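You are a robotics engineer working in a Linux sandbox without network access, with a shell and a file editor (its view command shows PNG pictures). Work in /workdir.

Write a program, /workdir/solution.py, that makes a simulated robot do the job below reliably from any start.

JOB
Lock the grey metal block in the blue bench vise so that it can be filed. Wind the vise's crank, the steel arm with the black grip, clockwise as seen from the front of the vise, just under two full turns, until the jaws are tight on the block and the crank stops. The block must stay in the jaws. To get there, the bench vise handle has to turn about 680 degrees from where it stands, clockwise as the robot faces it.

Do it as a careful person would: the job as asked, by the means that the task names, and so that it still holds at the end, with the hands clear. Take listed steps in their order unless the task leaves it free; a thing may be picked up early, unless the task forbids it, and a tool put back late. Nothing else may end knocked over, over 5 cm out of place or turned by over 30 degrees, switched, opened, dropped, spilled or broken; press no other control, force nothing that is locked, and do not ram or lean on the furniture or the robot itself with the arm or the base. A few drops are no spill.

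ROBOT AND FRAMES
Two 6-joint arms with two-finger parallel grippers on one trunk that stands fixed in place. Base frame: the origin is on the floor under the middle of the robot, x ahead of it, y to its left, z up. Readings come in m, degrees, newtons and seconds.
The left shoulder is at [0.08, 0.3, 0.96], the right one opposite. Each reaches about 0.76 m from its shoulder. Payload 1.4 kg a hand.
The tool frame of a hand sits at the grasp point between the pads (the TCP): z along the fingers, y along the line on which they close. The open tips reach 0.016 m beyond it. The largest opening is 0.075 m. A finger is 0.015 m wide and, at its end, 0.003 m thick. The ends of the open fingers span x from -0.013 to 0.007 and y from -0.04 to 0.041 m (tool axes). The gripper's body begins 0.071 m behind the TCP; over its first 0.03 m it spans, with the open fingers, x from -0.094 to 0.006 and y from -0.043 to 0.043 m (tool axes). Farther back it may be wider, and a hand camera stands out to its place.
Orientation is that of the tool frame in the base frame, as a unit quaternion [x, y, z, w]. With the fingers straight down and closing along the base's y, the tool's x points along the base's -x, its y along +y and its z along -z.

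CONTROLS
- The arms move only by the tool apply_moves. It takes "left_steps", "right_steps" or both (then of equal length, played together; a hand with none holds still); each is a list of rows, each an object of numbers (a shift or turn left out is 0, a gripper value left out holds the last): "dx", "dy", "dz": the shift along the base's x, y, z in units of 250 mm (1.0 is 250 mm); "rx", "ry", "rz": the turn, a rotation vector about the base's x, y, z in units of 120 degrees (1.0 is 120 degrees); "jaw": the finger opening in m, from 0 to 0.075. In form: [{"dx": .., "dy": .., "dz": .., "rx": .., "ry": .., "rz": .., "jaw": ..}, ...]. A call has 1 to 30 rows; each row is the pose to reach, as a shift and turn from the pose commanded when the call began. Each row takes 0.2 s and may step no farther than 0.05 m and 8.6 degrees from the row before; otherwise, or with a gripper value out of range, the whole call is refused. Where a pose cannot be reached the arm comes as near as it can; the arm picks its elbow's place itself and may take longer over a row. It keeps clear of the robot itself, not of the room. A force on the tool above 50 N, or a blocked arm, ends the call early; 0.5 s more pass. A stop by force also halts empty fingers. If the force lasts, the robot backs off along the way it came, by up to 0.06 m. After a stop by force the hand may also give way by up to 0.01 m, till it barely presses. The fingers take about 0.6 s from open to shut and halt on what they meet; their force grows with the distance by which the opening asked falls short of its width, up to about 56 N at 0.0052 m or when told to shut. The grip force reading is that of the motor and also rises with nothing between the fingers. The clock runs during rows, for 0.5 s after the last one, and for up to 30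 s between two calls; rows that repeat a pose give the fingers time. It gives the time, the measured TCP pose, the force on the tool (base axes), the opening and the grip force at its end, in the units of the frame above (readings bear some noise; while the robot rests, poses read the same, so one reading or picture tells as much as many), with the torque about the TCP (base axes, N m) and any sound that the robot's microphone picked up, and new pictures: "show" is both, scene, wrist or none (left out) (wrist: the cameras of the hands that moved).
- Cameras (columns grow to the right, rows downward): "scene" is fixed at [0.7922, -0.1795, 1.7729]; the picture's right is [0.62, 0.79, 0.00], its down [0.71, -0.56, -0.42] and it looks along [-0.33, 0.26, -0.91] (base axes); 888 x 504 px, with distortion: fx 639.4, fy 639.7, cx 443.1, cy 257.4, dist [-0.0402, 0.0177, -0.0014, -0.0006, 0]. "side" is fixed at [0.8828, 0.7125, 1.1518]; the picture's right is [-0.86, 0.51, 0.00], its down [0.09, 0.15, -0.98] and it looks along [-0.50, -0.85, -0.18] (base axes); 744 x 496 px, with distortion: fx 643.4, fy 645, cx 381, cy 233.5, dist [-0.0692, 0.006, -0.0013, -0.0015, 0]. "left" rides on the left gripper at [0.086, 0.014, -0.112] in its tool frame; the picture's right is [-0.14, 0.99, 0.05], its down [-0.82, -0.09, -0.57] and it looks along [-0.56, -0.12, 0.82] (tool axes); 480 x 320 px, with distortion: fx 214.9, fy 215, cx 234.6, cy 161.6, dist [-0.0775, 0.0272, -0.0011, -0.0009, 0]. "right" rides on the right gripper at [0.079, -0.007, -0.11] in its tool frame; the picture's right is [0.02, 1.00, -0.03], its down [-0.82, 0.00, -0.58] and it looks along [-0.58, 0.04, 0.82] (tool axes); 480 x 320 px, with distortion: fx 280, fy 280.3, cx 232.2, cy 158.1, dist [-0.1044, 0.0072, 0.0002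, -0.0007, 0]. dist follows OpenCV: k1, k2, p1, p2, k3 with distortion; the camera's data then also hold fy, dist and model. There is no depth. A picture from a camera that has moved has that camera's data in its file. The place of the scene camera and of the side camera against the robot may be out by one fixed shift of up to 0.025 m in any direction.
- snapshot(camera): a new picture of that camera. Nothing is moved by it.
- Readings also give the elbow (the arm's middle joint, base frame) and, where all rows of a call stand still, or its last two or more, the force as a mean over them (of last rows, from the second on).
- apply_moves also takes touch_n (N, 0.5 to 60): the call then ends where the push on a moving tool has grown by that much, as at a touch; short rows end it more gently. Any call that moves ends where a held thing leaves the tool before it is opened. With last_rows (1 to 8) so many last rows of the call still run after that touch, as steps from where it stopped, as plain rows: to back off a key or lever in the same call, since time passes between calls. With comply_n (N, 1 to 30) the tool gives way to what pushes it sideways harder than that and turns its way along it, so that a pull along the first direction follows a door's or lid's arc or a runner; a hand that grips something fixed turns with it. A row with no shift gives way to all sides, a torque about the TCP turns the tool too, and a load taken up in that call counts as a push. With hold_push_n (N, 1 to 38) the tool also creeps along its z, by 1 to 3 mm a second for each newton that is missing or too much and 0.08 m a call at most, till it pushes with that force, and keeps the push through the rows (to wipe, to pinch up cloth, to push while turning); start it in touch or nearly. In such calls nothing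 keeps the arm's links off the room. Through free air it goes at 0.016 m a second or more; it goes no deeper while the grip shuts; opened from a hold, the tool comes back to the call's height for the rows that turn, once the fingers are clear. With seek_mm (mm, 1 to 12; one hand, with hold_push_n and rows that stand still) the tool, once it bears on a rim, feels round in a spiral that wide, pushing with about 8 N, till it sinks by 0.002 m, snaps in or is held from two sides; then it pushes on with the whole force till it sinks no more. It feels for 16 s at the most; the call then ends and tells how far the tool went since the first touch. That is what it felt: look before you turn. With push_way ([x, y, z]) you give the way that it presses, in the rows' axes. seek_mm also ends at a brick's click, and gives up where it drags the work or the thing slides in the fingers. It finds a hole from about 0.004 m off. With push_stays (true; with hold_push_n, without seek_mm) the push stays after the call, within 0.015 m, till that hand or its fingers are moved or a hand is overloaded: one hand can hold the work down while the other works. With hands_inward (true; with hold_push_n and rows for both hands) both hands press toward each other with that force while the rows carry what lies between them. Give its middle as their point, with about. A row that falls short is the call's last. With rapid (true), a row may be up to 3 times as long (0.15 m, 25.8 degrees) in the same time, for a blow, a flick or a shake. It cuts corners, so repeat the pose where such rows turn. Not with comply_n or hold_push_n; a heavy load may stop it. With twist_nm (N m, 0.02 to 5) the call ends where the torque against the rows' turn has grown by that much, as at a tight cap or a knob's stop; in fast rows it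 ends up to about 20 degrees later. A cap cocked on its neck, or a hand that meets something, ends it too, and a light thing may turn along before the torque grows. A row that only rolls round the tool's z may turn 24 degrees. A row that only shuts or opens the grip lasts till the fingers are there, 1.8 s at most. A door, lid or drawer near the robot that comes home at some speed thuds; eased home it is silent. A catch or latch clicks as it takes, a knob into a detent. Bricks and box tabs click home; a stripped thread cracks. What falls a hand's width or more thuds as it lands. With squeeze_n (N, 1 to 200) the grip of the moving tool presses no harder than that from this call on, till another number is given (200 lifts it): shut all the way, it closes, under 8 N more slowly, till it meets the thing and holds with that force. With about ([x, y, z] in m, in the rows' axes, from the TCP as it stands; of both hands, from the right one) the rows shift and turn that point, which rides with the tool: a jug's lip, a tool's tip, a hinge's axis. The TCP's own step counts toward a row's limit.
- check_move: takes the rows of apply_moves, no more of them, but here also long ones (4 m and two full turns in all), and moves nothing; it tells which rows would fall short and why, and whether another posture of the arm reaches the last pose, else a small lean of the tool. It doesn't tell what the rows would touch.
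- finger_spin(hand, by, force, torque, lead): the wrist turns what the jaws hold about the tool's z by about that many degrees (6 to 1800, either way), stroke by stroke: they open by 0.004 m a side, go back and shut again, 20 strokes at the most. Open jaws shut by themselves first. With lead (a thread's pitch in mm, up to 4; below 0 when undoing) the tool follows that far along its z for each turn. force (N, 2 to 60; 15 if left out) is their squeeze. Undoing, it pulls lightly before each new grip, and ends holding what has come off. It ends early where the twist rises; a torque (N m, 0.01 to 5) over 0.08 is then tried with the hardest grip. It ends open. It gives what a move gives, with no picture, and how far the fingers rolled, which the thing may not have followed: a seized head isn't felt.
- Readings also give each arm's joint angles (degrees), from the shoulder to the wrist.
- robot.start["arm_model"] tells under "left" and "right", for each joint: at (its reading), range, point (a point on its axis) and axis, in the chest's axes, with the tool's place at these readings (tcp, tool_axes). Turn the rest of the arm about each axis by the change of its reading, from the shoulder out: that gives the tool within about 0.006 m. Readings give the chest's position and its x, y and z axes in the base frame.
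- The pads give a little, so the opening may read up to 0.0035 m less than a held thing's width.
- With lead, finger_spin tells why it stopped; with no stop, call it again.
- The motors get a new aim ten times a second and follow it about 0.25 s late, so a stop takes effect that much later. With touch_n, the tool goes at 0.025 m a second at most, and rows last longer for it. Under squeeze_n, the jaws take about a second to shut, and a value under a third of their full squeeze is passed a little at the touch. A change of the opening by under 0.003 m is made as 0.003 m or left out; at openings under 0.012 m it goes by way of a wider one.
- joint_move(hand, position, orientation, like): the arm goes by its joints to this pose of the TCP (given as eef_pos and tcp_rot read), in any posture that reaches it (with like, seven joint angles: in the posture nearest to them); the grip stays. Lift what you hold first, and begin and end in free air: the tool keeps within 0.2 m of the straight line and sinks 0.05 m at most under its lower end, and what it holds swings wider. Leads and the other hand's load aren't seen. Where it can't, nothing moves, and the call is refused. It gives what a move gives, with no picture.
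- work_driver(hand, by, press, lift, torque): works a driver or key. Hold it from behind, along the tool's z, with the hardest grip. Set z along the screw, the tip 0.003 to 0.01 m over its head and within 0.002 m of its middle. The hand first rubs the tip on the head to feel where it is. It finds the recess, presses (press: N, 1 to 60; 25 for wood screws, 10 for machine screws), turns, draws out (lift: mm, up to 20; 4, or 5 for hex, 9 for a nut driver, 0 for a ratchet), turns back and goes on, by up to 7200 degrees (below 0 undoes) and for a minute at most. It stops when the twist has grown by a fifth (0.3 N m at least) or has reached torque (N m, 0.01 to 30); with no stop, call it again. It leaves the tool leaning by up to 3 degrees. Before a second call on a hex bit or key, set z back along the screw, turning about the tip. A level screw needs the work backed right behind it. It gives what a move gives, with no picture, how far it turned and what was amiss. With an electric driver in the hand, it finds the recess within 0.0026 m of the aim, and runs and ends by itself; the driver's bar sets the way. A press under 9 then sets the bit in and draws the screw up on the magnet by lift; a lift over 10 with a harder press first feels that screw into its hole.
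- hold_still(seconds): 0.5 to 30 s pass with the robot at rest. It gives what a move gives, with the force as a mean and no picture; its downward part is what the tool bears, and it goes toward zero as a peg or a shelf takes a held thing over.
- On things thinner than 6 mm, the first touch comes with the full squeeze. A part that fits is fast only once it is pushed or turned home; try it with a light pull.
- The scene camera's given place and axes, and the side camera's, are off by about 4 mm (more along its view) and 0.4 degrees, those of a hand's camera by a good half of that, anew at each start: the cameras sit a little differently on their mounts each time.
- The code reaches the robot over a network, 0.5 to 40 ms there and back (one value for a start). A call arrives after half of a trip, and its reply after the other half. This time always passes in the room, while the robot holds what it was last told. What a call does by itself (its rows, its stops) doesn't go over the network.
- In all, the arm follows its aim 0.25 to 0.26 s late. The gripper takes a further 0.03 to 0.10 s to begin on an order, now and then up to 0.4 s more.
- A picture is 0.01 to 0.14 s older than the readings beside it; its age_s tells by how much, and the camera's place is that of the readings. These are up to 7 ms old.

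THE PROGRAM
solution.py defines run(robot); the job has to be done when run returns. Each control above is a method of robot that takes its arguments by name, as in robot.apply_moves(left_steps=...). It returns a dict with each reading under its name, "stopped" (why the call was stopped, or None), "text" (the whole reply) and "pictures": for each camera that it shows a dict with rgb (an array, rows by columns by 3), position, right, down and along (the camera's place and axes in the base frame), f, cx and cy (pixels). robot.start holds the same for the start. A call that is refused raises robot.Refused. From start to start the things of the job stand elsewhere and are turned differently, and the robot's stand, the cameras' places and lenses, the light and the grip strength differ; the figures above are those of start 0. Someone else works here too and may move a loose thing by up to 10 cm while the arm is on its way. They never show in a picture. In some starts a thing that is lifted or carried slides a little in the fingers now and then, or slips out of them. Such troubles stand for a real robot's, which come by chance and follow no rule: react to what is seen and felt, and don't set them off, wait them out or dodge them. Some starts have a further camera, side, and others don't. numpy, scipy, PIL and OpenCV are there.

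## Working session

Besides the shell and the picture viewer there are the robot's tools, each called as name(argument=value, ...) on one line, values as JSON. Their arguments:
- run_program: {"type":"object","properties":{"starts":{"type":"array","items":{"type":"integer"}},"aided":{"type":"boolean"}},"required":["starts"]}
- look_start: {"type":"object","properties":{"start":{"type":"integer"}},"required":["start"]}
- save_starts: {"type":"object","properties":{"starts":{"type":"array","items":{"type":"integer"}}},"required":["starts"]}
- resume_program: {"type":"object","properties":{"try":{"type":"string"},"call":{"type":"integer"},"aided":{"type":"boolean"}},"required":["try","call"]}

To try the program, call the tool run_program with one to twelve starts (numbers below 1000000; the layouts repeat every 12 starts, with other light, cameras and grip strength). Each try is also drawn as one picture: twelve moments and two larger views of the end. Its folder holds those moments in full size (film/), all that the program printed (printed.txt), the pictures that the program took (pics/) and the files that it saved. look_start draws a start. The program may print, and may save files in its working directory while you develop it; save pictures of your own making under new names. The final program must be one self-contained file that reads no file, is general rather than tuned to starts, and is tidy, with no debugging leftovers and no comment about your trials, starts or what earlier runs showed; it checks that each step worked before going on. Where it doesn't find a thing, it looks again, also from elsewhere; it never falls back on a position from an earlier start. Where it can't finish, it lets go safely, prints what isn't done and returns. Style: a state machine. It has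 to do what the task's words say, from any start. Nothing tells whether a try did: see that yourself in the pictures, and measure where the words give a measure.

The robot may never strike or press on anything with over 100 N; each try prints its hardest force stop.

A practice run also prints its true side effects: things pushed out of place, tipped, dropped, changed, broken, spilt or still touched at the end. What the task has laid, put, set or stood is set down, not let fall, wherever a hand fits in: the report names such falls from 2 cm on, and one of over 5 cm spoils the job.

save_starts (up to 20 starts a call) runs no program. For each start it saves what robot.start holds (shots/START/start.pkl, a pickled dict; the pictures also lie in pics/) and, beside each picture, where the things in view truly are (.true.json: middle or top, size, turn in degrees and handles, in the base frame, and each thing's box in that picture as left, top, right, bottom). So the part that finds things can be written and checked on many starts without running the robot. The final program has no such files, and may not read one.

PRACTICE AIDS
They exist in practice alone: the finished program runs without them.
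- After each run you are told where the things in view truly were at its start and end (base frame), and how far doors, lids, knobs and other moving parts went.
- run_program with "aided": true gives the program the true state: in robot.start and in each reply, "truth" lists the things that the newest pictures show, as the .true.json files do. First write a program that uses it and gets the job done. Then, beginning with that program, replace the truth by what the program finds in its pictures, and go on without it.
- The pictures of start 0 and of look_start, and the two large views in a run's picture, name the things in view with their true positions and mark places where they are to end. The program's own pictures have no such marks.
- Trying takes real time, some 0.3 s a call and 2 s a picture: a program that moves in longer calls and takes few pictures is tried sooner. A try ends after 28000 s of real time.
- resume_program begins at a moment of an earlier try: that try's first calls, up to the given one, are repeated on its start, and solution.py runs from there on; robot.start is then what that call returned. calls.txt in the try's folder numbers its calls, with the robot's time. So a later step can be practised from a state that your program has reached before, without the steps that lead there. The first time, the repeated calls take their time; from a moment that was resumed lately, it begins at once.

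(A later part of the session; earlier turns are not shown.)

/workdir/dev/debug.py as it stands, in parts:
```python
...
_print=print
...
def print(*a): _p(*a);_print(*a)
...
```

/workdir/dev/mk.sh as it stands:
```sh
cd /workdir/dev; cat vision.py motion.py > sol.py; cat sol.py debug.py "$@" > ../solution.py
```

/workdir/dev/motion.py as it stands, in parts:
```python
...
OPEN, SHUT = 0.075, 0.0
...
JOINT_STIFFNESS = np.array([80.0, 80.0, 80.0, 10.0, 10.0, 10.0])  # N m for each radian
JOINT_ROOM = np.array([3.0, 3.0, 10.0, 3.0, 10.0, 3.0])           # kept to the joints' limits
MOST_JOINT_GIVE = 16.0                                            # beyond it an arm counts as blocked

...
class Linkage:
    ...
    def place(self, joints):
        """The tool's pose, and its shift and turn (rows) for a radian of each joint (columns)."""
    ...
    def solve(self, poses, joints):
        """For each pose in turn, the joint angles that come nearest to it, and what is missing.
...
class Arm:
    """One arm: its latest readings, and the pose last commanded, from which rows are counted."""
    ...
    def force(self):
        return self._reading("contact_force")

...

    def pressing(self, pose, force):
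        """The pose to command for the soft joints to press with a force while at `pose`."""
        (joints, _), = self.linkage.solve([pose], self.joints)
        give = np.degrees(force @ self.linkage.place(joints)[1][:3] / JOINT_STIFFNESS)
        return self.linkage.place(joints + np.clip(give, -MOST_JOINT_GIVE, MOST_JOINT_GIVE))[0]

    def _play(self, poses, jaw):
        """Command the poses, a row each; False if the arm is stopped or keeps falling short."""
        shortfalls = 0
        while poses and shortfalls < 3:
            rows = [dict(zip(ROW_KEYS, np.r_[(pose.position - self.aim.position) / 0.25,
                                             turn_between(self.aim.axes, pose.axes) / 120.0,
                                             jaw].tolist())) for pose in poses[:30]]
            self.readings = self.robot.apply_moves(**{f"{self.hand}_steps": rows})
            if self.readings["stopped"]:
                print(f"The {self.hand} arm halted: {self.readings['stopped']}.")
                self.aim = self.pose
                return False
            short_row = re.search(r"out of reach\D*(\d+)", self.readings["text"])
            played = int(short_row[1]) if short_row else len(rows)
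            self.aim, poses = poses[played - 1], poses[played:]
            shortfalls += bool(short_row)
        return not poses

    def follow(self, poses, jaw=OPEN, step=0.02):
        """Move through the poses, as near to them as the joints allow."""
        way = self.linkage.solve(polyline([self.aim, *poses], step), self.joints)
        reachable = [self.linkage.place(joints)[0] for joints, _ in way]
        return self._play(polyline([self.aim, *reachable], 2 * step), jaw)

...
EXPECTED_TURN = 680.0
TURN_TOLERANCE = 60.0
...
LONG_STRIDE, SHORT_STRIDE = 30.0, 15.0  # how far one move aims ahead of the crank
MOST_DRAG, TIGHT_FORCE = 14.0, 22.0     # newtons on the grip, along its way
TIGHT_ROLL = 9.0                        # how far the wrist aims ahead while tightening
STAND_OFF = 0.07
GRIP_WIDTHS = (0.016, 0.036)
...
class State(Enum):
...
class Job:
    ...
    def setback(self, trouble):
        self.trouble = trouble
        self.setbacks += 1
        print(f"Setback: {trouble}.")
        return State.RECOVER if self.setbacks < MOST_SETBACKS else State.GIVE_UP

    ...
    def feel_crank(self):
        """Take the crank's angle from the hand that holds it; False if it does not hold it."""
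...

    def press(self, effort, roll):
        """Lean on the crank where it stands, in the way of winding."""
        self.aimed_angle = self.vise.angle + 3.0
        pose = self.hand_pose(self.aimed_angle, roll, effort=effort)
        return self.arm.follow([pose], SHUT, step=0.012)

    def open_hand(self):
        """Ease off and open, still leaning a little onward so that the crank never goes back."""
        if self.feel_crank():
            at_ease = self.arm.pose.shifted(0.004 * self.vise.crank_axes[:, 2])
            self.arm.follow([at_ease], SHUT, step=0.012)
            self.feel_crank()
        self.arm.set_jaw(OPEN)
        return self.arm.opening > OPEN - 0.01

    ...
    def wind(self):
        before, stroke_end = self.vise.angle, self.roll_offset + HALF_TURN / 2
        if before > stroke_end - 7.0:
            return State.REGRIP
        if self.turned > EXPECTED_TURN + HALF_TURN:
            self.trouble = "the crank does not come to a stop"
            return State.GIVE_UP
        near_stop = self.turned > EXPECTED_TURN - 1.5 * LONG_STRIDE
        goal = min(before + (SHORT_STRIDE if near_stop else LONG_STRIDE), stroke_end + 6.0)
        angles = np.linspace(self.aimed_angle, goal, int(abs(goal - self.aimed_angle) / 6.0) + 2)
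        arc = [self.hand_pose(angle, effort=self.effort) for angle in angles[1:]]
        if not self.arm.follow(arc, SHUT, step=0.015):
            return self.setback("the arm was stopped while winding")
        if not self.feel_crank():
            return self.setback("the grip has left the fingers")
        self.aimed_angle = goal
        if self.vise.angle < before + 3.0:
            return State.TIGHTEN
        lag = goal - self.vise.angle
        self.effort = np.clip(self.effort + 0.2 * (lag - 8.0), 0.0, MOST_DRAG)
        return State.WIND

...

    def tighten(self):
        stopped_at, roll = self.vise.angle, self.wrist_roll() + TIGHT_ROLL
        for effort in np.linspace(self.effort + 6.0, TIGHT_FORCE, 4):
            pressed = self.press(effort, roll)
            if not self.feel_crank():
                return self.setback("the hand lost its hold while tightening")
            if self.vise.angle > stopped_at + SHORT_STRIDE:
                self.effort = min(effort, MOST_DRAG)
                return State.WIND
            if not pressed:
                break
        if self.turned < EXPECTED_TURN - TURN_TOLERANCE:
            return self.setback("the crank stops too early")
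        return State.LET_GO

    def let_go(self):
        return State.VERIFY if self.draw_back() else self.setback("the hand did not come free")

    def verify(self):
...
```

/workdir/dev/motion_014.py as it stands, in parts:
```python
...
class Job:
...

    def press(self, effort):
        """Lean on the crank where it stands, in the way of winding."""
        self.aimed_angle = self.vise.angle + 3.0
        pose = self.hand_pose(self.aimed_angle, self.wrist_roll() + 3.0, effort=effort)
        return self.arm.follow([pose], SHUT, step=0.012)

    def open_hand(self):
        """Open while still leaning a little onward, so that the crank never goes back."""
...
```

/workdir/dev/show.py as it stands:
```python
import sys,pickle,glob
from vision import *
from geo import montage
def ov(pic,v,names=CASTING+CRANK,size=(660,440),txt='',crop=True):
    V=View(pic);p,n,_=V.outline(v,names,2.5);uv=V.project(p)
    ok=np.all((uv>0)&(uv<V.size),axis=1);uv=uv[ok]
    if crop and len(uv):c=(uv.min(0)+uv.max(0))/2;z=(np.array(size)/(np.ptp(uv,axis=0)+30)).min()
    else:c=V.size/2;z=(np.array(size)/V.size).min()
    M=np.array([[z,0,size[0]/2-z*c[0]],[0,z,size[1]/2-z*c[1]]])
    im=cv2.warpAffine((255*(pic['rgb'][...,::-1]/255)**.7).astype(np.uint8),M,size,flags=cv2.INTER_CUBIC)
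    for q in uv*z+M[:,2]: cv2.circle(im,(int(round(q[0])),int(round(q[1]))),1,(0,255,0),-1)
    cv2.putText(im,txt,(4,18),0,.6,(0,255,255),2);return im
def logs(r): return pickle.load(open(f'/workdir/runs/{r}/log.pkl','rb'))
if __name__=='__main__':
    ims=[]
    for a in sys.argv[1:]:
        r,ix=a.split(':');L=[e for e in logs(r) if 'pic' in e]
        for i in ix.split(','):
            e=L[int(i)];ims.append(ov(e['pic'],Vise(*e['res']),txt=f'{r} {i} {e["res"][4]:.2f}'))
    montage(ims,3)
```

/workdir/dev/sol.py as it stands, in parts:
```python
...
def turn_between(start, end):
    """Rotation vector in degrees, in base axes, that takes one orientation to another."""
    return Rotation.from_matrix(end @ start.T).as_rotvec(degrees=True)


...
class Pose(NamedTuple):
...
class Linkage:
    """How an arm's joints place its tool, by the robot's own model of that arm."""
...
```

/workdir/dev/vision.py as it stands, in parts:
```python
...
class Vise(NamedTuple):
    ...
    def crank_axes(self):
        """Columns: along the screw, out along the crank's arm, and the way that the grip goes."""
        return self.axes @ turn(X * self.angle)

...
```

```bash
cd /workdir; for s in 18 22 14; do echo == $s; tail -19 runs/015_start$s/log.txt | cut -c1-200; done; grep -B1 -A1 open_hand runs/015_start13/log.txt | cut -c1-200
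```

```text
== 18
 98.0 wind      r ang 652.8 [655.7] err [ 1.5 -4.9 -9. ] rot [-0.6  0.9 -0.6] F [-4.2 -3.4 -4.9] op 21.9 eff 0.0 tilt [ 0.9 -0.7] O [ 90.2 -61.2 137.9  27.1]
 98.9 wind      r ang 661.4 [664.1] err [  1.8  -6.1 -10.5] rot [-1.9  1.1 -0.8] F [-5.5 -4.1 -4.2] op 21.9 eff 0.0 tilt [ 1.  -0.9] O [ 88.7 -59.9 138.6  35.3]
 99.9 wind      r ang 668.4 [671.2] err [  1.8  -6.4 -13. ] rot [-3.4  1.4 -1. ] F [-11.4  -9.9  -7.8] op 21.9 eff 0.0 tilt [ 1.2 -1.1] O [ 87.5 -58.6 139.4  42.4]
100.8 wind      r ang 673.8 [676.4] err [  2.2  -6.5 -15.7] rot [-5.1  1.5 -1. ] F [ -8.8 -11.7  -7. ] op 21.9 eff 0.3 tilt [ 1.2 -1.2] O [ 86.7 -57.4 139.8  47.9]
101.5 wind      r ang 676.4 [678.8] err [  2.3  -4.4 -23.6] rot [-8.1  2.6 -1.1] F [-12.8 -12.   -6.2] op 21.9 eff 0.3 tilt [ 1.7 -1.5] O [ 86.2 -56.5 140.3  51. ]
103.1 press660  r ang 676.4 [679.4] err [ 11.6  12.3 -69.1] rot [-15.7  11.   -0.7] F [-5.4 -6.6 -6.9] op 21.9 eff 0.3 tilt [ 1.2 -1.5] O [ 86.4 -57.1 140.   52.4]
104.8 press1260 r ang 678.6 [680.0] err [  25.    33.  -123.2] rot [-21.6  18.5  -0.4] F [ -6.9  -7.  -10.6] op 21.9 eff 0.3 tilt [ 0.8 -1.6] O [ 86.4 -57.5 139.9  53.3]
106.6 press1760 r ang 681.1 [680.6] err [  41.6   53.2 -173.3] rot [-27.   25.4  -0.7] F [ -7.5  -8.4 -19.4] op 21.9 eff 0.3 tilt [ 0.4 -1.8] O [ 86.3 -57.8 139.8  53.9]
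    !! apply_moves ['stopped in row 4 (right hand): the arm was blocked (hand on something outside); the commanded pose is now the measured one']
The right arm halted: stopped in row 4 (right hand): the arm was blocked (hand on something outside); the commanded pose is now the measured one.
108.4 press2260 r ang 683.5 [681.5] err [0. 0. 0.] rot [0. 0. 0.] F [-6.4 -7.9 -4.2] op 21.9 eff 0.3 tilt [ 2.  -1.7] O [ 86.3 -55.2 140.6  55.1]
108.4 tighten   r ang 678.7 [681.5] err [0. 0. 0.] rot [0. 0. 0.] F [-6.4 -7.5 -4.9] op 21.9 eff 0.3 tilt [ 2.2 -1.5] O [654.7  15.8 960.3]
110.7 open_hand r ang 678.8 [681.5] err [ 0.3 -0.4  1. ] rot [ 0.7 -0.8  0.2] F [-1.5  0.2 -1.3] op 75.0 eff 0.3 tilt [ 1.4 -1.3] O [654.7  15.8 960.3]
112.4 let_go    r ang 678.8 [681.5] err [1.3 2.5 4.7] rot [ 1.1 -1.2  0.4] F [3.7 4.4 1.5] op 75.0 eff 0.3 tilt [ 1. -1.] O [654.7  15.8 960.3]
    !! apply_moves ["right hand out of reach, approached as far as the arm can: row 11 (row 11: the arm can't take that pose from this posture; short by 0.01 m and 3.0 degrees)"]
    find_vise_near match 0.58 crank 0.69 dgrip [  0.9 -12.    2.4] drot [ 0.2  1.  -0.2] ang 679.6 in tool [ 21.7  27.4 217.8]
116.0 verify    r ang 679.6 [681.5] err [-0.1  5.8 -3.6] rot [-0.5  0.5  0.3] F [0.4 0.  0.3] op 75.0 eff 0.3 tilt [27.9 34.1] O [659.    3.1 963.7]
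Done: the crank stopped after 681 degrees.
123.0 finish    r ang 679.6 [681.5] err [ 1.7 -1.4  4.7] rot [ 0.  -0.5 -0.6] F [ 0.5 -1.4  2.4] op 75.0 eff 0.3 tilt [43.8 36.8] O [659.    3.1 963.7]
== 22
 93.4 wind      r ang 638.7 [641.1] err [ -2.4   6.7 -18.1] rot [-1.6  2.1  1.1] F [-6.  -3.3 -5.1] op 21.5 eff 0.6 tilt [2.1 1. ] O [108.1 -66.  125.4  18.2]
 94.1 wind      r ang 642.8 [645.2] err [ -1.8   8.3 -22.9] rot [-2.1  2.8  1.3] F [-4.9 -2.2 -5.5] op 21.6 eff 1.2 tilt [2.  0.9] O [107.5 -65.7 125.6  22.4]
 94.8 wind      r ang 646.7 [649.2] err [ -1.7  11.1 -28.3] rot [-2.8  3.5  1.5] F [ -8.7  -3.7 -10.1] op 21.5 eff 1.8 tilt [2.  0.8] O [107.  -65.2 125.7  26.4]
 95.6 wind      r ang 650.7 [653.5] err [ -1.4  13.6 -34. ] rot [-3.   4.3  1.8] F [-7.2 -5.7 -8.7] op 21.5 eff 2.4 tilt [1.8 0.8] O [106.5 -64.7 125.9  30.8]
 96.3 wind      r ang 654.4 [657.2] err [ -1.3  16.3 -40.6] rot [-4.   5.1  2. ] F [-5.6 -3.4 -6.2] op 21.5 eff 3.1 tilt [1.7 0.7] O [106.1 -64.4 126.   34.6]
 97.0 wind      r ang 658.6 [661.6] err [ -0.7  18.8 -46.9] rot [-4.3  6.   2.2] F [-6.4 -4.6 -8.4] op 21.5 eff 3.6 tilt [1.6 0.6] O [105.6 -63.9 126.3  39. ]
 97.7 wind      r ang 662.3 [665.2] err [ -0.5  21.1 -54.2] rot [-5.6  6.8  2.3] F [-9.  -6.2 -9.5] op 21.5 eff 4.3 tilt [1.6 0.3] O [105.1 -63.6 126.4  42.6]
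 98.5 wind      r ang 665.3 [668.6] err [  0.1  24.4 -63. ] rot [-7.   7.7  2.5] F [-8.1 -6.5 -9.1] op 21.6 eff 4.3 tilt [1.4 0.2] O [104.8 -63.3 126.6  45.9]
 99.8 press1055 r ang 665.3 [674.5] err [ 13.5  40.5 -94.1] rot [-13.2  15.6   3.5] F [-0.8 -3.1 -4.3] op 21.5 eff 4.3 tilt [0.1 0.2] O [104.7 -64.1 125.6  52.5]
101.4 press1455 r ang 671.8 [676.4] err [  22.8   57.4 -143.8] rot [-16.6  21.8   4.6] F [ -5.6 -10.1 -11.3] op 21.5 eff 4.3 tilt [-0.2  0.1] O [104.5 -64.3 125.6  54.4]
102.7 press1855 r ang 674.5 [677.5] err [  33.    65.2 -177.2] rot [-18.7  26.2   4. ] F [ -5.8  -5.6 -17.3] op 21.5 eff 4.3 tilt [-0.4  0. ] O [104.3 -64.3 125.6  55.6]
103.8 press2255 r ang 676.6 [678.4] err [  43.2   69.  -206.2] rot [-20.4  30.    3. ] F [ -9.   -7.1 -23.6] op 21.5 eff 4.3 tilt [-0.   0.4] O [104.1 -63.  125.7  56.7]
103.8 tighten   r ang 678.1 [678.4] err [  43.2   63.5 -208. ] rot [-20.4  30.    2.2] F [ -9.   -7.7 -23.4] op 21.5 eff 4.3 tilt [-0.   0.4] O [ 673.7 -105.1  940.8]
110.1 open_hand r ang 673.1 [678.4] err [  0.5   1.2 -12.9] rot [-1.2  1.4  1. ] F [ 0.   0.1 -0.1] op 74.7 eff 4.3 tilt [1.4 1.3] O [ 673.6 -105.1  940.8]
111.9 let_go    r ang 673.1 [678.4] err [ 1.   4.1 -6.1] rot [-1.   0.4  0.8] F [ 3.1  3.2 -0.4] op 74.7 eff 4.3 tilt [0.4 1.1] O [ 673.6 -105.1  940.8]
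    find_vise_near match 0.69 crank 0.69 dgrip [-16.4  -7.4  13.3] drot [ 0.1 -0.8  0.5] ang 677.7 in tool [ 32.   44.8 212.6]
115.4 verify    r ang 677.7 [678.4] err [-1.7 -3.7  3.4] rot [ 0.3 -0.1 -0.6] F [-0.1 -0.9  3. ] op 74.7 eff 4.3 tilt [35.4 30.9] O [ 653.6 -118.8  946.2]
Done: the crank stopped after 678 degrees.
121.4 finish    r ang 677.7 [678.4] err [ 1.3 -1.9  3.5] rot [-0.2 -0.6 -0.5] F [0.4 0.4 1.7] op 74.7 eff 4.3 tilt [42.6 38.2] O [ 653.6 -118.8  946.2]
== 14
 95.2 wind      l ang 568.0 [568.4] err [-3.1  0.9 -4.2] rot [-2.6 -0.4 -0.8] F [-5.8 -2.2  1.4] op 21.8 eff 0.0 tilt [-0.2 -0.7] O [ 87.5 -50.6 126.   64.4]
 96.8 wind      l ang 595.8 [596.5] err [-3.7  0.3 -3.7] rot [-2.3 -0.9 -0.7] F [-7.5 -3.9  1.9] op 21.8 eff 0.0 tilt [-0.7 -0.7] O [ 90.  -54.6 124.9  36.5]
 98.3 wind      l ang 623.3 [624.2] err [-3.3 -0.6 -4.1] rot [-2.3 -1.2 -1.1] F [-1.8  0.2 -1.7] op 21.8 eff 0.0 tilt [-1.1 -1.1] O [ 93.7 -59.4 123.2   8. ]
 99.9 wind      l ang 651.0 [651.7] err [-2.9 -1.9 -3.8] rot [-2.4 -1.4 -0.5] F [ 2.2 -1.3 -4. ] op 21.8 eff 0.0 tilt [-1.2 -0.6] O [ 98.  -61.6 120.6 -19.6]
101.0 wind      l ang 662.5 [663.4] err [-2.4 -2.  -5.6] rot [-3.4 -1.7 -0.3] F [-0.7 -2.5 -1.9] op 21.8 eff 0.0 tilt [-1.6 -0.5] O [ 99.5 -62.1 119.7 -31.5]
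102.0 wind      l ang 672.5 [673.0] err [-1.9 -2.5 -8.2] rot [-5.1 -1.5 -0.2] F [ 1.7 -1.6 -3. ] op 21.8 eff 0.0 tilt [-1.3 -0.5] O [100.9 -62.3 118.6 -41.6]
103.0 wind      l ang 678.8 [678.8] err [ -2.   -1.8 -14.3] rot [-8.1 -1.   0. ] F [ 8.3 -4.4 -7.8] op 21.8 eff 0.2 tilt [-0.8 -0.5] O [101.8 -61.7 117.6 -48.4]
104.0 wind      l ang 680.6 [679.9] err [ -2.3  -0.8 -22.6] rot [-8.6  0.5  0.1] F [ 10.8  -5.1 -10. ] op 22.1 eff 0.2 tilt [ 0.4 -0.6] O [102.1 -60.6 116.5 -53.6]
105.1 press664  l ang 680.6 [680.2] err [ -9.9   8.6 -54.1] rot [-5.3  8.5  0. ] F [-2.7 -3.5 -2.9] op 21.8 eff 0.2 tilt [-0.3 -0.5] O [101.8 -61.4 117.3 -55.3]
106.6 press1164 l ang 681.3 [680.7] err [-12.   15.8 -95.2] rot [-2.5 15.7 -0. ] F [-0.7 -1.2 -7.7] op 21.8 eff 0.2 tilt [-0.8 -0.3] O [101.7 -61.5 117.6 -55.9]
107.9 press1764 l ang 683.1 [681.2] err [  -9.4   21.7 -139.3] rot [ 0.9 23.  -0. ] F [  2.4  -3.1 -16.7] op 21.8 eff 0.2 tilt [-1.2 -0.1] O [101.7 -61.6 117.8 -56.7]
109.1 press2264 l ang 684.8 [681.7] err [  -6.4   19.2 -171.7] rot [ 2.4 27.2 -2. ] F [  3.8  -2.1 -24.5] op 21.8 eff 0.2 tilt [-1.4  0.1] O [101.7 -61.6 118.  -57.4]
109.1 tighten   l ang 686.4 [681.7] err [  -6.4   14.6 -172.1] rot [ 2.4 27.1 -2.8] F [  3.8  -2.8 -24.4] op 21.8 eff 0.2 tilt [-1.4  0.1] O [679.3  -8.6 936.1]
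114.6 open_hand l ang 681.9 [681.8] err [ -2.4  -2.3 -12.4] rot [ 0.   1.4 -0.9] F [ 0.7 -0.3 -0.9] op 74.9 eff 0.2 tilt [-0.1 -0.9] O [679.3  -8.6 936.1]
116.3 let_go    l ang 681.9 [681.8] err [ 1.6  6.1 -5.6] rot [0.5 0.6 0.3] F [ 2.9  0.7 -5.3] op 74.9 eff 0.2 tilt [-0.9  0.3] O [679.3  -8.6 936.1]
    find_vise_near match 0.65 crank 0.67 dgrip [-17.4   3.6   3.5] drot [-0.4  0.9  0.4] ang 680.4 in tool [ 53.4  84.3 198.4]
120.0 verify    l ang 680.4 [681.8] err [-0.7 -2.5  2. ] rot [ 0.2 -0.2 -0.6] F [-2.8  1.4 -0.4] op 74.9 eff 0.2 tilt [33.3 24.2] O [665.   -3.1 942.4]
Done: the crank stopped after 681 degrees.
126.5 finish    l ang 680.4 [681.8] err [ 1.6 -3.   3.8] rot [ 0.3 -0.7 -0.4] F [ 2.3 -1.9  0.9] op 74.9 eff 0.2 tilt [44.  36.3] O [665.   -3.1 942.4]
 29.8 wind      r ang 181.2 [176.2] err [2.3 9.  3.2] rot [-1.1 -1.2  2.5] F [-0.3 -1.3 -6.1] op 21.6 eff 0.0 tilt [-1.2  2.5] O [145.6 -79.8 113.3  86.7]
 32.2 open_hand r ang 181.7 [176.8] err [ 0.   0.1 -1.8] rot [0.3 0.1 0.2] F [-1.2 -0.3 -2.9] op 74.4 eff 0.0 tilt [-1.1  2.6] O [ 603.6 -122.2  955.6]
 38.0 regrip    r ang 181.7 [176.8] err [-0.7  1.5  0.6] rot [ 0.2 -0.3 -0.2] F [0.1 0.7 2.6] op 74.4 eff 0.0 tilt [-0.3 -0.2] O [ 603.6 -122.2  955.6]
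--
 52.4 wind      r ang 354.5 [357.1] err [ -0.9   0.2 -36.3] rot [-5.7  3.6  0.1] F [ 1.5  1.2 -2.7] op 21.6 eff 2.4 tilt [ 1.3 -0.4] O [120.  -67.3 135.3  92.8]
 55.0 open_hand r ang 353.8 [357.1] err [ 0.1 -0.2 -5.1] rot [-0.4  0.1  0. ] F [ 1.   1.4 -1.4] op 74.7 eff 2.4 tilt [ 1.4 -0.4] O [ 604.  -125.3  955.6]
 60.9 regrip    r ang 353.8 [357.1] err [-1.1 -0.9  2.8] rot [0.1 0.2 0.2] F [-0.5 -1.3  4. ] op 74.7 eff 2.4 tilt [0.2 0.2] O [ 604.  -125.3  955.6]
--
 75.0 wind      r ang 543.9 [539.4] err [3.2 8.8 3.8] rot [-1.  -1.2  2.5] F [ 0.5 -1.  -3.5] op 21.6 eff 0.0 tilt [-1.2  2.6] O [144.2 -80.4 113.1  89.1]
 77.5 open_hand r ang 545.1 [540.2] err [ 0.1  0.3 -1.8] rot [ 0.5 -0.1  0.1] F [-0.4  0.4 -0.8] op 74.7 eff 0.0 tilt [-1.3  2.7] O [ 608.7 -122.6  955.4]
 83.2 regrip    r ang 545.1 [540.2] err [-0.8  1.3  0.5] rot [ 0.  -0.5  0.2] F [-2.3  2.6 -3.6] op 74.7 eff 0.0 tilt [-0.5  0.2] O [ 608.7 -122.6  955.4]
--
102.9 tighten   r ang 681.0 [679.9] err [  34.5   50.4 -186.4] rot [-24.5  27.7  -0.9] F [ -2.4  -1.4 -23.7] op 21.9 eff 1.9 tilt [2.4 0.8] O [ 611.7 -123.9  955.3]
108.4 open_hand r ang 676.2 [680.0] err [-0.5  1.7 -5.3] rot [-0.4  0.5  0.4] F [-0.1 -1.1 -1.1] op 75.0 eff 1.9 tilt [2.8 1.4] O [ 611.6 -123.9  955.3]
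110.1 let_go    r ang 676.2 [680.0] err [ 1.2  4.9 -5.9] rot [-1.2  0.3  0.8] F [ 3.   3.1 -0.9] op 75.0 eff 1.9 tilt [2.6 1.7] O [ 611.6 -123.9  955.3]
```

```bash
cd /workdir/dev && python3 - <<'E'
s=open('motion.py').read()
a=s.index('    def pressing(');b=s.index('    def _play(')
s=s[:a]+'''    def pressing(self, pose, force, torque=(0.0, 0.0, 0.0)):
        """The pose to command for the soft joints to exert this load while they are at `pose`."""
        (joints, _), = self.linkage.solve([pose], self.joints)
        give = np.degrees(np.r_[force, torque] @ self.linkage.place(joints)[1] / JOINT_STIFFNESS)
        return self.linkage.place(joints + np.clip(give, -MOST_JOINT_GIVE, MOST_JOINT_GIVE))[0]

'''+s[b:]
s=s.replace("MOST_JOINT_GIVE = 16.0","MOST_JOINT_GIVE = 17.0")
a=s.index('    def press(');b=s.index('    def open_hand(')
s=s[:a]+'''    def press(self, effort):
        """Lean on the crank where it stands, in the way of winding, and twist it the same way."""
        screw, _, onward = self.vise.crank_axes.T
        pose = self.arm.pressing(self.arm.pose, effort * onward, TIGHT_TWIST * screw)
        return self.arm.follow([pose], SHUT, step=0.012)

'''+s[b:]
a=s.index('    def tighten(');b=s.index('    def let_go(')
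s=s[:a]+'''    def tighten(self):
        stalled_at, effort = self.vise.angle, self.effort
        yielding = True
        while yielding:
            before, rising = self.vise.angle, effort < TIGHT_FORCE
            effort = min(effort + FORCE_STEP, TIGHT_FORCE)
            pressed = self.press(effort)
            if not self.feel_crank():
                return self.setback("the hand lost its hold while tightening")
            if self.vise.angle > stalled_at + LONG_STRIDE:
                self.aimed_angle, self.effort = self.vise.angle, min(effort, MOST_DRAG)
                return State.WIND
            yielding = pressed and (rising or self.vise.angle > before + 1.0)
        if self.turned < EXPECTED_TURN - TURN_TOLERANCE:
            return self.setback("the crank stops too early")
        return State.LET_GO

'''+s[b:]
s=s.replace('''MOST_DRAG, TIGHT_FORCE = 14.0, 22.0     # newtons on the grip, along its way
TIGHT_ROLL = 9.0                        # how far the wrist aims ahead while tightening
''','''MOST_DRAG, TIGHT_FORCE = 14.0, 25.0     # newtons on the grip, along its way
FORCE_STEP = 5.0
TIGHT_TWIST = 1.0                       # N m that the wrist adds while tightening
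''')
s=s.replace('''        if not self.arm.follow(arc, SHUT, step=0.015):
            return self.setback("the arm was stopped while winding")
        if not self.feel_crank():
            return self.setback("the grip has left the fingers")
        self.aimed_angle = goal
        if self.vise.angle < before + 3.0:
            return State.TIGHTEN
''','''        if not self.arm.follow(arc, SHUT, step=0.015):
            return self.setback("the arm was stopped while winding")
        if not self.feel_crank():
            return self.setback("the grip has left the fingers")
        self.aimed_angle = goal
        if self.vise.angle < before + 3.0:
            return State.TIGHTEN
''')
open('motion.py','w').write(s)
E
sh mk.sh; python3 -c "import sol"; for s in 18 22 14; do tail -18 ../runs/015_start$s/calls.txt | cut -c1-80; echo; done
```

```text
58 98.0 s apply_moves
59 98.9 s apply_moves
60 99.9 s apply_moves
61 100.8 s apply_moves
62 101.5 s apply_moves
63 103.1 s apply_moves
64 104.8 s apply_moves
65 106.6 s apply_moves
66 108.4 s apply_moves
67 109.2 s apply_moves
68 110.7 s apply_moves
69 112.4 s apply_moves
70 115.2 s apply_moves
71 116.0 s joint_move
72 116.0 s snapshot
73 118.6 s apply_moves
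74 123.0 s apply_moves
75 123.0 s snapshot

56 95.6 s apply_moves
57 96.3 s apply_moves
58 97.0 s apply_moves
59 97.7 s apply_moves
60 98.5 s apply_moves
61 99.8 s apply_moves
62 101.4 s apply_moves
63 102.7 s apply_moves
64 103.8 s apply_moves
65 108.2 s apply_moves
66 110.1 s apply_moves
67 111.9 s apply_moves
68 114.7 s apply_moves
69 115.4 s joint_move
70 115.5 s snapshot
71 117.8 s apply_moves
72 121.4 s apply_moves
73 121.4 s snapshot

63 99.9 s apply_moves
64 101.0 s apply_moves
65 102.0 s apply_moves
66 103.0 s apply_moves
67 104.0 s apply_moves
68 105.1 s apply_moves
69 106.6 s apply_moves
70 107.9 s apply_moves
71 109.1 s apply_moves
72 112.6 s apply_moves
73 114.6 s apply_moves
74 116.3 s apply_moves
75 119.2 s apply_moves
76 120.0 s joint_move
77 120.0 s snapshot
78 122.3 s apply_moves
79 126.5 s apply_moves
80 126.5 s snapshot
```

run_program(starts=[18,22,14], aided=true)

```text
start 18: the program ran to its end; ended at 124 s after 76 calls; force stops 0; side effects: none; picture: runs/016_start18/film.png
truly, at the start (base frame, m): bench vise handle middle [0.6, 0.043, 0.955], turned to -180.0 degrees (shut -4620.0, open 2880.0); aluminium block middle [0.734, 0.004, 1.005], turned -91.0 degrees; bench vise jaw middle [0.722, 0.004, 0.973], slid to -0.003 (shut -0.077, open 0.048)
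truly, at the end (base frame, m): bench vise handle middle [0.611, 0.034, 0.932], turned to 501.2 degrees (shut -4620.0, open 2880.0); aluminium block middle [0.737, 0.004, 1.005], turned -91.0 degrees
truly, parts that move: bench vise handle turns from -4620 (shut) to 2880 (open) degrees: -180 at the start, -180.3 to 501.2 on the way, 501.2 at the end; bench vise jaw slides from -77 (shut) to 48 (open) mm: -3 at the start, -3 to 8.4 on the way, 8.4 at the end; machine bench spark plug drawer slides from 0 (shut) to 368 (open) mm: 0 at the start, 0 to 0 on the way, 0 at the end; machine bench socket drawer slides from 0 (shut) to 368 (open) mm: 0 at the start, 0 to 0 on the way, 0 at the end
    !! apply_moves ['stopped in row 4 (right hand): the arm was blocked (hand on something outside); the commanded pose is now the measured one']
The right arm halted: stopped in row 4 (right hand): the arm was blocked (hand on something outside); the commanded pose is now the measured one.
    !! apply_moves ["right hand out of reach, approached as far as the arm can: row 11 (row 11: the arm can't take that pose from this posture; short by 0.01 m and 2.0 degrees)"]
Done: the crank stopped after 682 degrees.

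start 22: the program ran to its end; ended at 121 s after 77 calls; force stops 0; side effects: none; picture: runs/016_start22/film.png
truly, at the start (base frame, m): bench vise handle middle [0.609, -0.069, 0.946], turned to -180.0 degrees (shut -4620.0, open 2880.0); aluminium block middle [0.74, -0.117, 0.996], turned -95.0 degrees; bench vise jaw middle [0.728, -0.116, 0.964], slid to -0.003 (shut -0.077, open 0.048)
truly, at the end (base frame, m): bench vise handle middle [0.62, -0.078, 0.923], turned to 501.1 degrees (shut -4620.0, open 2880.0); aluminium block middle [0.744, -0.117, 0.996], turned -95.0 degrees; bench vise jaw middle [0.74, -0.117, 0.964], slid to 0.0084 (shut -0.077, open 0.048); lift table release knob middle [0.415, 0.672, 0.574], turned to 0.0 degrees (shut 0.0, open 90.0)
truly, parts that move: bench vise handle turns from -4620 (shut) to 2880 (open) degrees: -180 at the start, -180 to 501.1 on the way, 501.1 at the end; bench vise jaw slides from -77 (shut) to 48 (open) mm: -3 at the start, -3 to 8.4 on the way, 8.4 at the end; lift table release knob turns from 0 (shut) to 90 (open) degrees: 0 at the start, 0 to 0 on the way, 0 at the end; machine bench spark plug drawer slides from 0 (shut) to 368 (open) mm: 0 at the start, 0 to 0 on the way, 0 at the end; machine bench socket drawer slides from 0 (shut) to 368 (open) mm: 0 at the start, 0 to 0 on the way, 0 at the end
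    !! apply_moves ['stopped in row 4 (right hand): the arm was blocked (hand on something outside); the commanded pose is now the measured one']
The right arm halted: stopped in row 4 (right hand): the arm was blocked (hand on something outside); the commanded pose is now the measured one.
Done: the crank stopped after 681 degrees.

start 14: the program ran to its end; ended at 126 s after 78 calls; force stops 0; side effects: none; picture: runs/016_start14/film.png
truly, at the start (base frame, m): bench vise handle middle [0.609, 0.029, 0.948], turned to -180.0 degrees (shut -4620.0, open 2880.0); aluminium block middle [0.74, -0.017, 0.998], turned -94.0 degrees; bench vise jaw middle [0.728, -0.016, 0.966], slid to -0.003 (shut -0.077, open 0.048)
truly, at the end (base frame, m): bench vise handle middle [0.619, 0.021, 0.926], turned to 502.2 degrees (shut -4620.0, open 2880.0); aluminium block middle [0.744, -0.017, 0.998], turned -94.0 degrees
truly, parts that move: bench vise handle turns from -4620 (shut) to 2880 (open) degrees: -180 at the start, -181.3 to 502.2 on the way, 502.2 at the end; bench vise jaw slides from -77 (shut) to 48 (open) mm: -3 at the start, -3 to 8.4 on the way, 8.4 at the end; machine bench spark plug drawer slides from 0 (shut) to 368 (open) mm: 0 at the start, 0 to 0 on the way, 0 at the end; machine bench socket drawer slides from 0 (shut) to 368 (open) mm: 0 at the start, 0 to 0 on the way, 0 at the end
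Done: the crank stopped after 681 degrees.
```

```bash
cd /workdir; for s in 18 22 14; do echo == $s; tail -16 runs/016_start$s/log.txt | cut -c1-200; done
```

```text
== 18
101.6 wind      r ang 674.9 [677.5] err [  2.8  -1.6 -26.1] rot [-6.7  2.2 -0.5] F [-10.6  -9.4  -9.5] op 21.9 eff 1.4 tilt [ 1.  -0.9] O [ 86.8 -55.9 139.2  51.3]
102.3 wind      r ang 676.7 [678.8] err [  3.4   1.7 -36.6] rot [-9.3  3.6 -0.2] F [-6.6 -8.4 -6.7] op 21.9 eff 1.4 tilt [ 1.4 -1. ] O [ 86.4 -55.  139.5  53.4]
104.1 press6    r ang 676.7 [678.8] err [ 10.2  34.8 -86.9] rot [-17.4  12.2   2.5] F [-4.3 -4.2 -6.4] op 21.9 eff 1.4 tilt [ 1.1 -1.3] O [ 86.5 -55.6 139.6  53.2]
105.6 press11   r ang 678.0 [679.4] err [  25.5   55.3 -135.4] rot [-23.2  19.8   2.8] F [-0.2 -2.9 -9. ] op 21.9 eff 1.4 tilt [ 0.7 -1.5] O [ 86.5 -56.2 139.5  53.8]
107.2 press16   r ang 680.0 [680.2] err [  41.7   68.8 -177.1] rot [-27.6  25.7   1.6] F [ -5.9  -8.2 -16.7] op 21.9 eff 1.4 tilt [ 0.3 -1.5] O [ 86.4 -56.4 139.4  54.6]
    !! apply_moves ['stopped in row 4 (right hand): the arm was blocked (hand on something outside); the commanded pose is now the measured one']
The right arm halted: stopped in row 4 (right hand): the arm was blocked (hand on something outside); the commanded pose is now the measured one.
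109.0 press21   r ang 682.4 [681.2] err [0. 0. 0.] rot [0. 0. 0.] F [-3.8 -3.7 -2.8] op 21.9 eff 1.4 tilt [ 1.6 -0.9] O [ 86.6 -54.1 139.6  55.8]
109.0 tighten   r ang 678.1 [681.2] err [0. 0. 0.] rot [0. 0. 0.] F [-3.8 -3.4 -3.1] op 21.9 eff 1.4 tilt [ 1.7 -0.8] O [654.8  15.1 962. ]
111.3 open_hand r ang 678.0 [681.2] err [-0.1 -1.   2.4] rot [ 0.7 -0.8 -0.2] F [-1.7 -1.1 -1.2] op 75.0 eff 1.4 tilt [ 1.  -0.9] O [654.8  15.1 962. ]
113.0 let_go    r ang 678.0 [681.2] err [0.1 2.7 2.5] rot [ 1.1 -1.2 -0. ] F [3.3 3.8 0.3] op 75.0 eff 1.4 tilt [ 0.5 -0.8] O [654.8  15.1 962. ]
    !! apply_moves ["right hand out of reach, approached as far as the arm can: row 11 (row 11: the arm can't take that pose from this posture; short by 0.01 m and 2.0 degrees)"]
    find_vise_near match 0.55 crank 0.68 dgrip [  1.9 -10.5   3.4] drot [-0.   0.4 -0. ] ang 679.9 in tool [ 32.   24.7 225.9]
116.5 verify    r ang 679.9 [681.2] err [-1.3 -0.9  2.6] rot [ 0.4 -0.2 -0.1] F [-2.7 -1.5 -1.2] op 75.0 eff 1.4 tilt [27.1 34.1] O [658.4   3.1 964. ]
Done: the crank stopped after 682 degrees.
123.7 finish    r ang 679.9 [681.2] err [ 2.  -1.4  2.2] rot [ 0.1 -0.6 -0.8] F [-1.4  0.6  1. ] op 75.0 eff 1.4 tilt [43.9 36.7] O [658.4   3.1 964. ]
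== 22
 99.2 wind      r ang 660.0 [663.4] err [ -1.   15.8 -42.8] rot [-4.3  5.2  1.7] F [ -9.3  -6.1 -10.1] op 21.6 eff 3.2 tilt [1.6 0.3] O [105.2 -64.2 126.6  39.9]
100.0 wind      r ang 663.1 [666.7] err [ -0.8  19.1 -50.8] rot [-5.8  6.   2. ] F [-5.7 -5.2 -8.9] op 21.6 eff 3.9 tilt [1.5 0.2] O [104.9 -63.9 126.8  43.2]
100.7 wind      r ang 665.9 [669.4] err [ -0.3  22.3 -59.9] rot [-7.1  7.1  2.2] F [-5.9 -4.3 -7. ] op 21.6 eff 3.9 tilt [1.4 0.1] O [104.5 -63.7 126.9  46. ]
102.2 press9    r ang 665.9 [673.4] err [ 10.8  45.4 -96.9] rot [-13.5  15.1   4.6] F [ 0.5 -3.4 -4.9] op 21.6 eff 3.9 tilt [ 0.6 -0.1] O [104.5 -64.2 126.6  50.2]
103.9 press14   r ang 670.7 [677.4] err [  27.9   66.3 -146.5] rot [-19.3  23.5   5.4] F [ 3.8 -2.3 -8.2] op 21.6 eff 3.9 tilt [-0.1 -0.3] O [104.2 -64.7 126.3  54.4]
105.3 press19   r ang 675.8 [680.0] err [  42.6   68.4 -187.7] rot [-23.9  28.7   2.5] F [  1.6   0.7 -16.6] op 21.5 eff 3.9 tilt [-0.4 -0.3] O [104.  -64.5 126.   57.6]
    !! apply_moves ['stopped in row 4 (right hand): the arm was blocked (hand on something outside); the commanded pose is now the measured one']
The right arm halted: stopped in row 4 (right hand): the arm was blocked (hand on something outside); the commanded pose is now the measured one.
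107.1 press24   r ang 679.3 [681.1] err [0. 0. 0.] rot [0. 0. 0.] F [-3.6 -3.8 -2.9] op 21.6 eff 3.9 tilt [1.7 0.6] O [104.  -60.9 126.7  60.2]
107.1 tighten   r ang 676.0 [681.1] err [0. 0. 0.] rot [0. 0. 0.] F [-3.6 -3.6 -3.1] op 21.6 eff 3.9 tilt [1.7 0.7] O [ 673.8 -104.6  940.5]
109.3 open_hand r ang 675.8 [681.1] err [ 0.1 -0.2  1.6] rot [ 0.7 -0.8 -0.2] F [-1.5 -0.8 -1.7] op 74.6 eff 3.9 tilt [0.9 0.6] O [ 673.8 -104.6  940.5]
111.0 let_go    r ang 675.8 [681.1] err [1.9 3.4 1.5] rot [ 0.7 -1.2  0.1] F [ 2.9  3.9 -0.5] op 74.6 eff 3.9 tilt [0.4 0.8] O [ 673.8 -104.6  940.5]
    find_vise_near match 0.64 crank 0.67 dgrip [-16.9  -6.6  14.6] drot [ 0.2 -0.6  0.7] ang 680.2 in tool [ 18.5  49.2 197.9]
114.6 verify    r ang 680.2 [681.1] err [ 0.4  5.4 -5. ] rot [-0.3  0.7  0.6] F [5.5 1.7 4.4] op 74.6 eff 3.9 tilt [37.5 29.7] O [ 654.1 -117.5  947.5]
Done: the crank stopped after 681 degrees.
120.6 finish    r ang 680.2 [681.1] err [ 1.5 -1.1  3.9] rot [-0.2 -0.4 -0.5] F [-0.6  0.4  1.4] op 74.6 eff 3.9 tilt [44.3 36.3] O [ 654.1 -117.5  947.5]
== 14
100.1 wind      l ang 673.1 [673.6] err [-1.6 -3.6 -7.6] rot [-5.  -1.3 -0.6] F [ 4.6 -3.5 -5.1] op 21.8 eff 0.0 tilt [-1.1 -0.9] O [101.2 -63.  118.  -42. ]
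101.0 wind      l ang 679.2 [679.4] err [ -1.6  -2.6 -14.6] rot [-8.6 -0.9 -0.2] F [ 5.3 -3.6 -3.7] op 21.8 eff 0.2 tilt [-0.8 -0.8] O [102.1 -62.3 117.1 -48.6]
102.0 wind      l ang 680.6 [680.1] err [ -1.9  -1.1 -23.6] rot [-9.3  0.7 -0.2] F [ 7.5 -4.3 -4.5] op 22.1 eff 0.2 tilt [ 0.5 -1. ] O [102.3 -61.3 116.1 -53.6]
103.0 press5    l ang 680.6 [680.1] err [ -5.7  -3.2 -34.9] rot [-5.7  5.1 -1.7] F [ 5.5 -4.5 -4. ] op 21.8 eff 0.2 tilt [ 0.3 -0.8] O [102.2 -61.3 116.3 -53.5]
104.3 press10   l ang 680.9 [680.1] err [ -9.7   3.2 -73.2] rot [-3.7 12.  -2.1] F [ 5.2 -6.4 -7.5] op 21.8 eff 0.2 tilt [-0.1 -0.7] O [102.2 -61.3 116.5 -53.5]
105.7 press15   l ang 682.1 [680.6] err [ -10.3    7.4 -112.8] rot [-0.9 19.1 -2.5] F [  2.4  -3.8 -10.3] op 21.8 eff 0.2 tilt [-0.5 -0.4] O [102.1 -61.4 116.9 -54.2]
107.0 press20   l ang 683.6 [681.4] err [  -6.8   10.2 -152.1] rot [ 2.2 26.  -3.2] F [ -0.5  -5.4 -13. ] op 21.8 eff 0.2 tilt [-0.9 -0.2] O [102.1 -61.6 117.2 -55.1]
108.2 press25   l ang 685.3 [682.0] err [  -2.3    6.9 -183.8] rot [ 3.5 30.7 -5.1] F [ -0.5  -3.8 -16.6] op 21.8 eff 0.2 tilt [-1.2 -0. ] O [102.  -61.7 117.5 -55.9]
108.9 press25   l ang 686.7 [682.1] err [  -2.     5.8 -185.7] rot [ 3.5 30.9 -5.3] F [  2.   -3.2 -22.4] op 21.8 eff 0.2 tilt [-1.2 -0. ] O [102.  -61.7 117.5 -56.3]
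108.9 tighten   l ang 687.2 [682.1] err [  -2.     4.4 -185.7] rot [ 3.5 30.8 -5.6] F [  2.   -3.4 -22.4] op 21.8 eff 0.2 tilt [-1.2 -0. ] O [678.8  -8.7 936. ]
114.2 open_hand l ang 682.4 [682.2] err [-1.4  2.1 -8.1] rot [ 0.   0.8 -0.2] F [ 1.4  0.7 -3.6] op 74.9 eff 0.2 tilt [-0.4 -0.3] O [678.7  -8.7 936. ]
116.0 let_go    l ang 682.4 [682.2] err [ 1.   6.3 -5.3] rot [0.5 0.5 0.5] F [ 3.6 -0.2 -3.8] op 74.9 eff 0.2 tilt [-0.7  0.4] O [678.7  -8.7 936. ]
    find_vise_near match 0.65 crank 0.65 dgrip [-17.2   3.2   3.6] drot [-0.4  0.9  0.4] ang 680.9 in tool [ 51.8  82.7 198.7]
119.4 verify    l ang 680.9 [682.2] err [-0.5 -1.7  2.7] rot [ 0.3 -0.2 -0.6] F [-4.2  2.5 -0. ] op 74.9 eff 0.2 tilt [33.6 24.1] O [664.8  -3.7 942.4]
Done: the crank stopped after 681 degrees.
126.0 finish    l ang 680.9 [682.2] err [ 1.1 -2.7  3.2] rot [ 0.3 -0.5 -0.3] F [-4.8 -0.9 -0.2] op 74.9 eff 0.2 tilt [44.4 35.9] O [664.8  -3.7 942.4]
```

```bash
cd /workdir/dev && cat > t14.py <<'E'
from sol import *
from show import logs
import sys
np.set_printoptions(suppress=True,precision=1,linewidth=200)
for r in sys.argv[1:]:
    L=logs(r);S=[e for e in L if e['kind']=='state' and e['name']=='press']
    K=Linkage(L[0]['start'],S[0]['hand']);rows=[]
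    for e in S:
        (q,_),=K.solve([Pose(*e['aim'])],e['q']);rows.append(np.r_[q-e['q'],np.linalg.norm(e['aim'][0]-e['pose'][0])*1000,np.linalg.norm(turn_between(e['aim'][1],e['pose'][1]))])
    rows=np.array(rows);b=np.nonzero(rows[:,6]<.01)[0]
    if len(b):print(r,S[0]['hand'],'BLOCKED after',rows[b[0]-1],'step',rows[b[0]-1]-rows[b[0]-2])
    else:print(r,S[0]['hand'],'ok up to     ',rows[rows[:,6].argmax()])
E
python3 t14.py 014_start{12..23} 015_start{13,14,18,22} 016_start{14,18,22}
```

```text
014_start12 left ok up to      [ -4.   -8.8  -1.6 -12.4  11.9  -4.4 141.9  26.1]
014_start13 right ok up to      [  3.4 -10.   -4.4 -16.6 -14.8   8.7 212.4  41.5]
014_start14 left ok up to      [ -5.4  -7.4  -2.8 -16.7  11.1  -7.4 172.1  29.1]
014_start15 right ok up to      [  4.9  -7.3  -7.9 -20.3  -7.    8.2 228.9  42.7]
014_start16 right ok up to      [  4.8  -6.8  -7.4 -19.6  -8.6   7.4 221.7  41.4]
014_start17 right BLOCKED after [  4.3  -7.4  -7.2 -19.4  -9.8   6.3 226.5  41.3] step [ 0.7 -1.7 -1.6 -3.9 -1.2  1.3 46.1  8.2]
014_start18 right BLOCKED after [  4.5  -5.6  -5.5 -15.7 -10.    6.9 187.9  35.1] step [ 0.8 -1.6 -1.4 -3.7 -1.9  0.6 45.6  7.5]
014_start19 right BLOCKED after [  4.   -5.   -6.3 -18.3  -7.1   6.5 185.4  36.1] step [ 0.7 -1.5 -1.3 -4.2 -1.9  1.1 43.2  8.1]
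014_start20 right BLOCKED after [  4.1  -9.   -5.9 -18.8  -8.5   7.9 226.8  41.7] step [ 0.6 -3.4 -0.2 -2.  -1.   2.2 45.4  7.6]
014_start21 left ok up to      [ -5.9  -8.1  -3.  -15.4  11.6  -7.  184.1  29.4]
014_start22 right BLOCKED after [  4.9  -6.4  -5.8 -20.1 -13.4   5.3 217.4  39.8] step [ 0.9 -1.6 -1.3 -3.8 -1.8  0.4 43.8  7.5]
014_start23 left ok up to      [ -5.6  -7.9  -2.6 -14.3  10.5  -6.2 170.3  27.7]
015_start13 right ok up to      [  4.3  -7.1  -6.2 -15.5 -13.2   5.5 196.1  36.9]
015_start14 left ok up to      [ -5.2  -7.9  -3.3 -14.7  10.8 -10.8 172.9  27.4]
015_start18 right BLOCKED after [  4.   -5.4  -5.6 -15.  -10.9  10.1 185.9  37.1] step [ 1.1 -2.2 -2.  -3.4 -2.3  0.7 56.   8.6]
015_start22 right ok up to      [  5.7  -7.6  -7.  -15.4 -12.5   3.  221.7  36.4]
016_start14 left ok up to      [ -5.6  -7.8  -3.9 -17.1  14.2 -11.6 185.8  31.5]
016_start18 right BLOCKED after [  3.9  -6.3  -5.  -16.8 -10.1   9.  194.5  37.7] step [ 1.1 -1.9 -1.4 -2.3 -2.8  1.1 46.   7.1]
016_start22 right BLOCKED after [  4.9  -6.4  -5.3 -17.2 -12.1   7.3 204.2  37.4] step [ 1.1 -1.8 -1.6 -0.8 -2.2  2.4 41.   6.6]
```

```bash
cd /workdir/dev && grep -n "102.3" ../runs/016_start18/calls.txt; python3 - <<'E'
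from show import logs
import numpy as np
L=logs('016_start18');st=L[0]['start']
B=[e for e in L if e['kind']=='state' and e['name']=='press'][0]['B']
def plain(x):
    if isinstance(x,dict):return {k:plain(v) for k,v in x.items()}
    return np.array(x).tolist()
open('exp_block.py','w').write('''
_AM=%r
_B=np.array(%r)
def run(robot):
    robot.start.update(_AM)
    a=Arm(robot,'right');K=a.linkage
    a.aim=Pose(*map(np.array,%r))
    for name,twist,clip,stepN,pad in(('slow',1.,30,1.,0),('notwist',0.,30,1.,0),('clip10',0.,10,1.,0),('clip14',1.,14,1.,0),('clip14fast',1.,14,5.,0),('pad',1.,30,1.,6)):
        out=[]
        for f in np.arange(10,36,stepN):
            q=a.joints;give=np.clip(np.degrees(np.r_[f*_B[:,2],twist*_B[:,0]]@K.place(q)[1]/JOINT_STIFFNESS),-clip*np.array([3,3,3,1,1,1]),clip*np.array([3,3,3,1,1,1]))
            p=K.place(q+give)[0];p0=a.pose
            ok=a.follow([p]*(1+pad),SHUT,.012)
            out.append((f,give,'%%.0f mm %%.1f deg'%%(np.linalg.norm(p.position-p0.position)*1000,np.linalg.norm(turn_between(p.axes,p0.axes))),a.force@_B,'%%.1f'%%(a.opening*1000),[t['now'] for t in a.readings.get('truth',[]) if 'handle' in t['name']]))
            if not ok:break
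        for o in out[-2:]:_print(name,ok,*o)
        a.follow([a.pose],SHUT,.02)
'''%({k:plain(st[k]) for k in('arm_model','chest position','chest axes')},B.tolist(),[np.array(x).tolist() for x in [e for e in L if e['kind']=='state' and e['name']=='wind'][-1]['aim']]))
E
sh mk.sh exp_block.py
```

```text
63:63 102.3 s apply_moves
```

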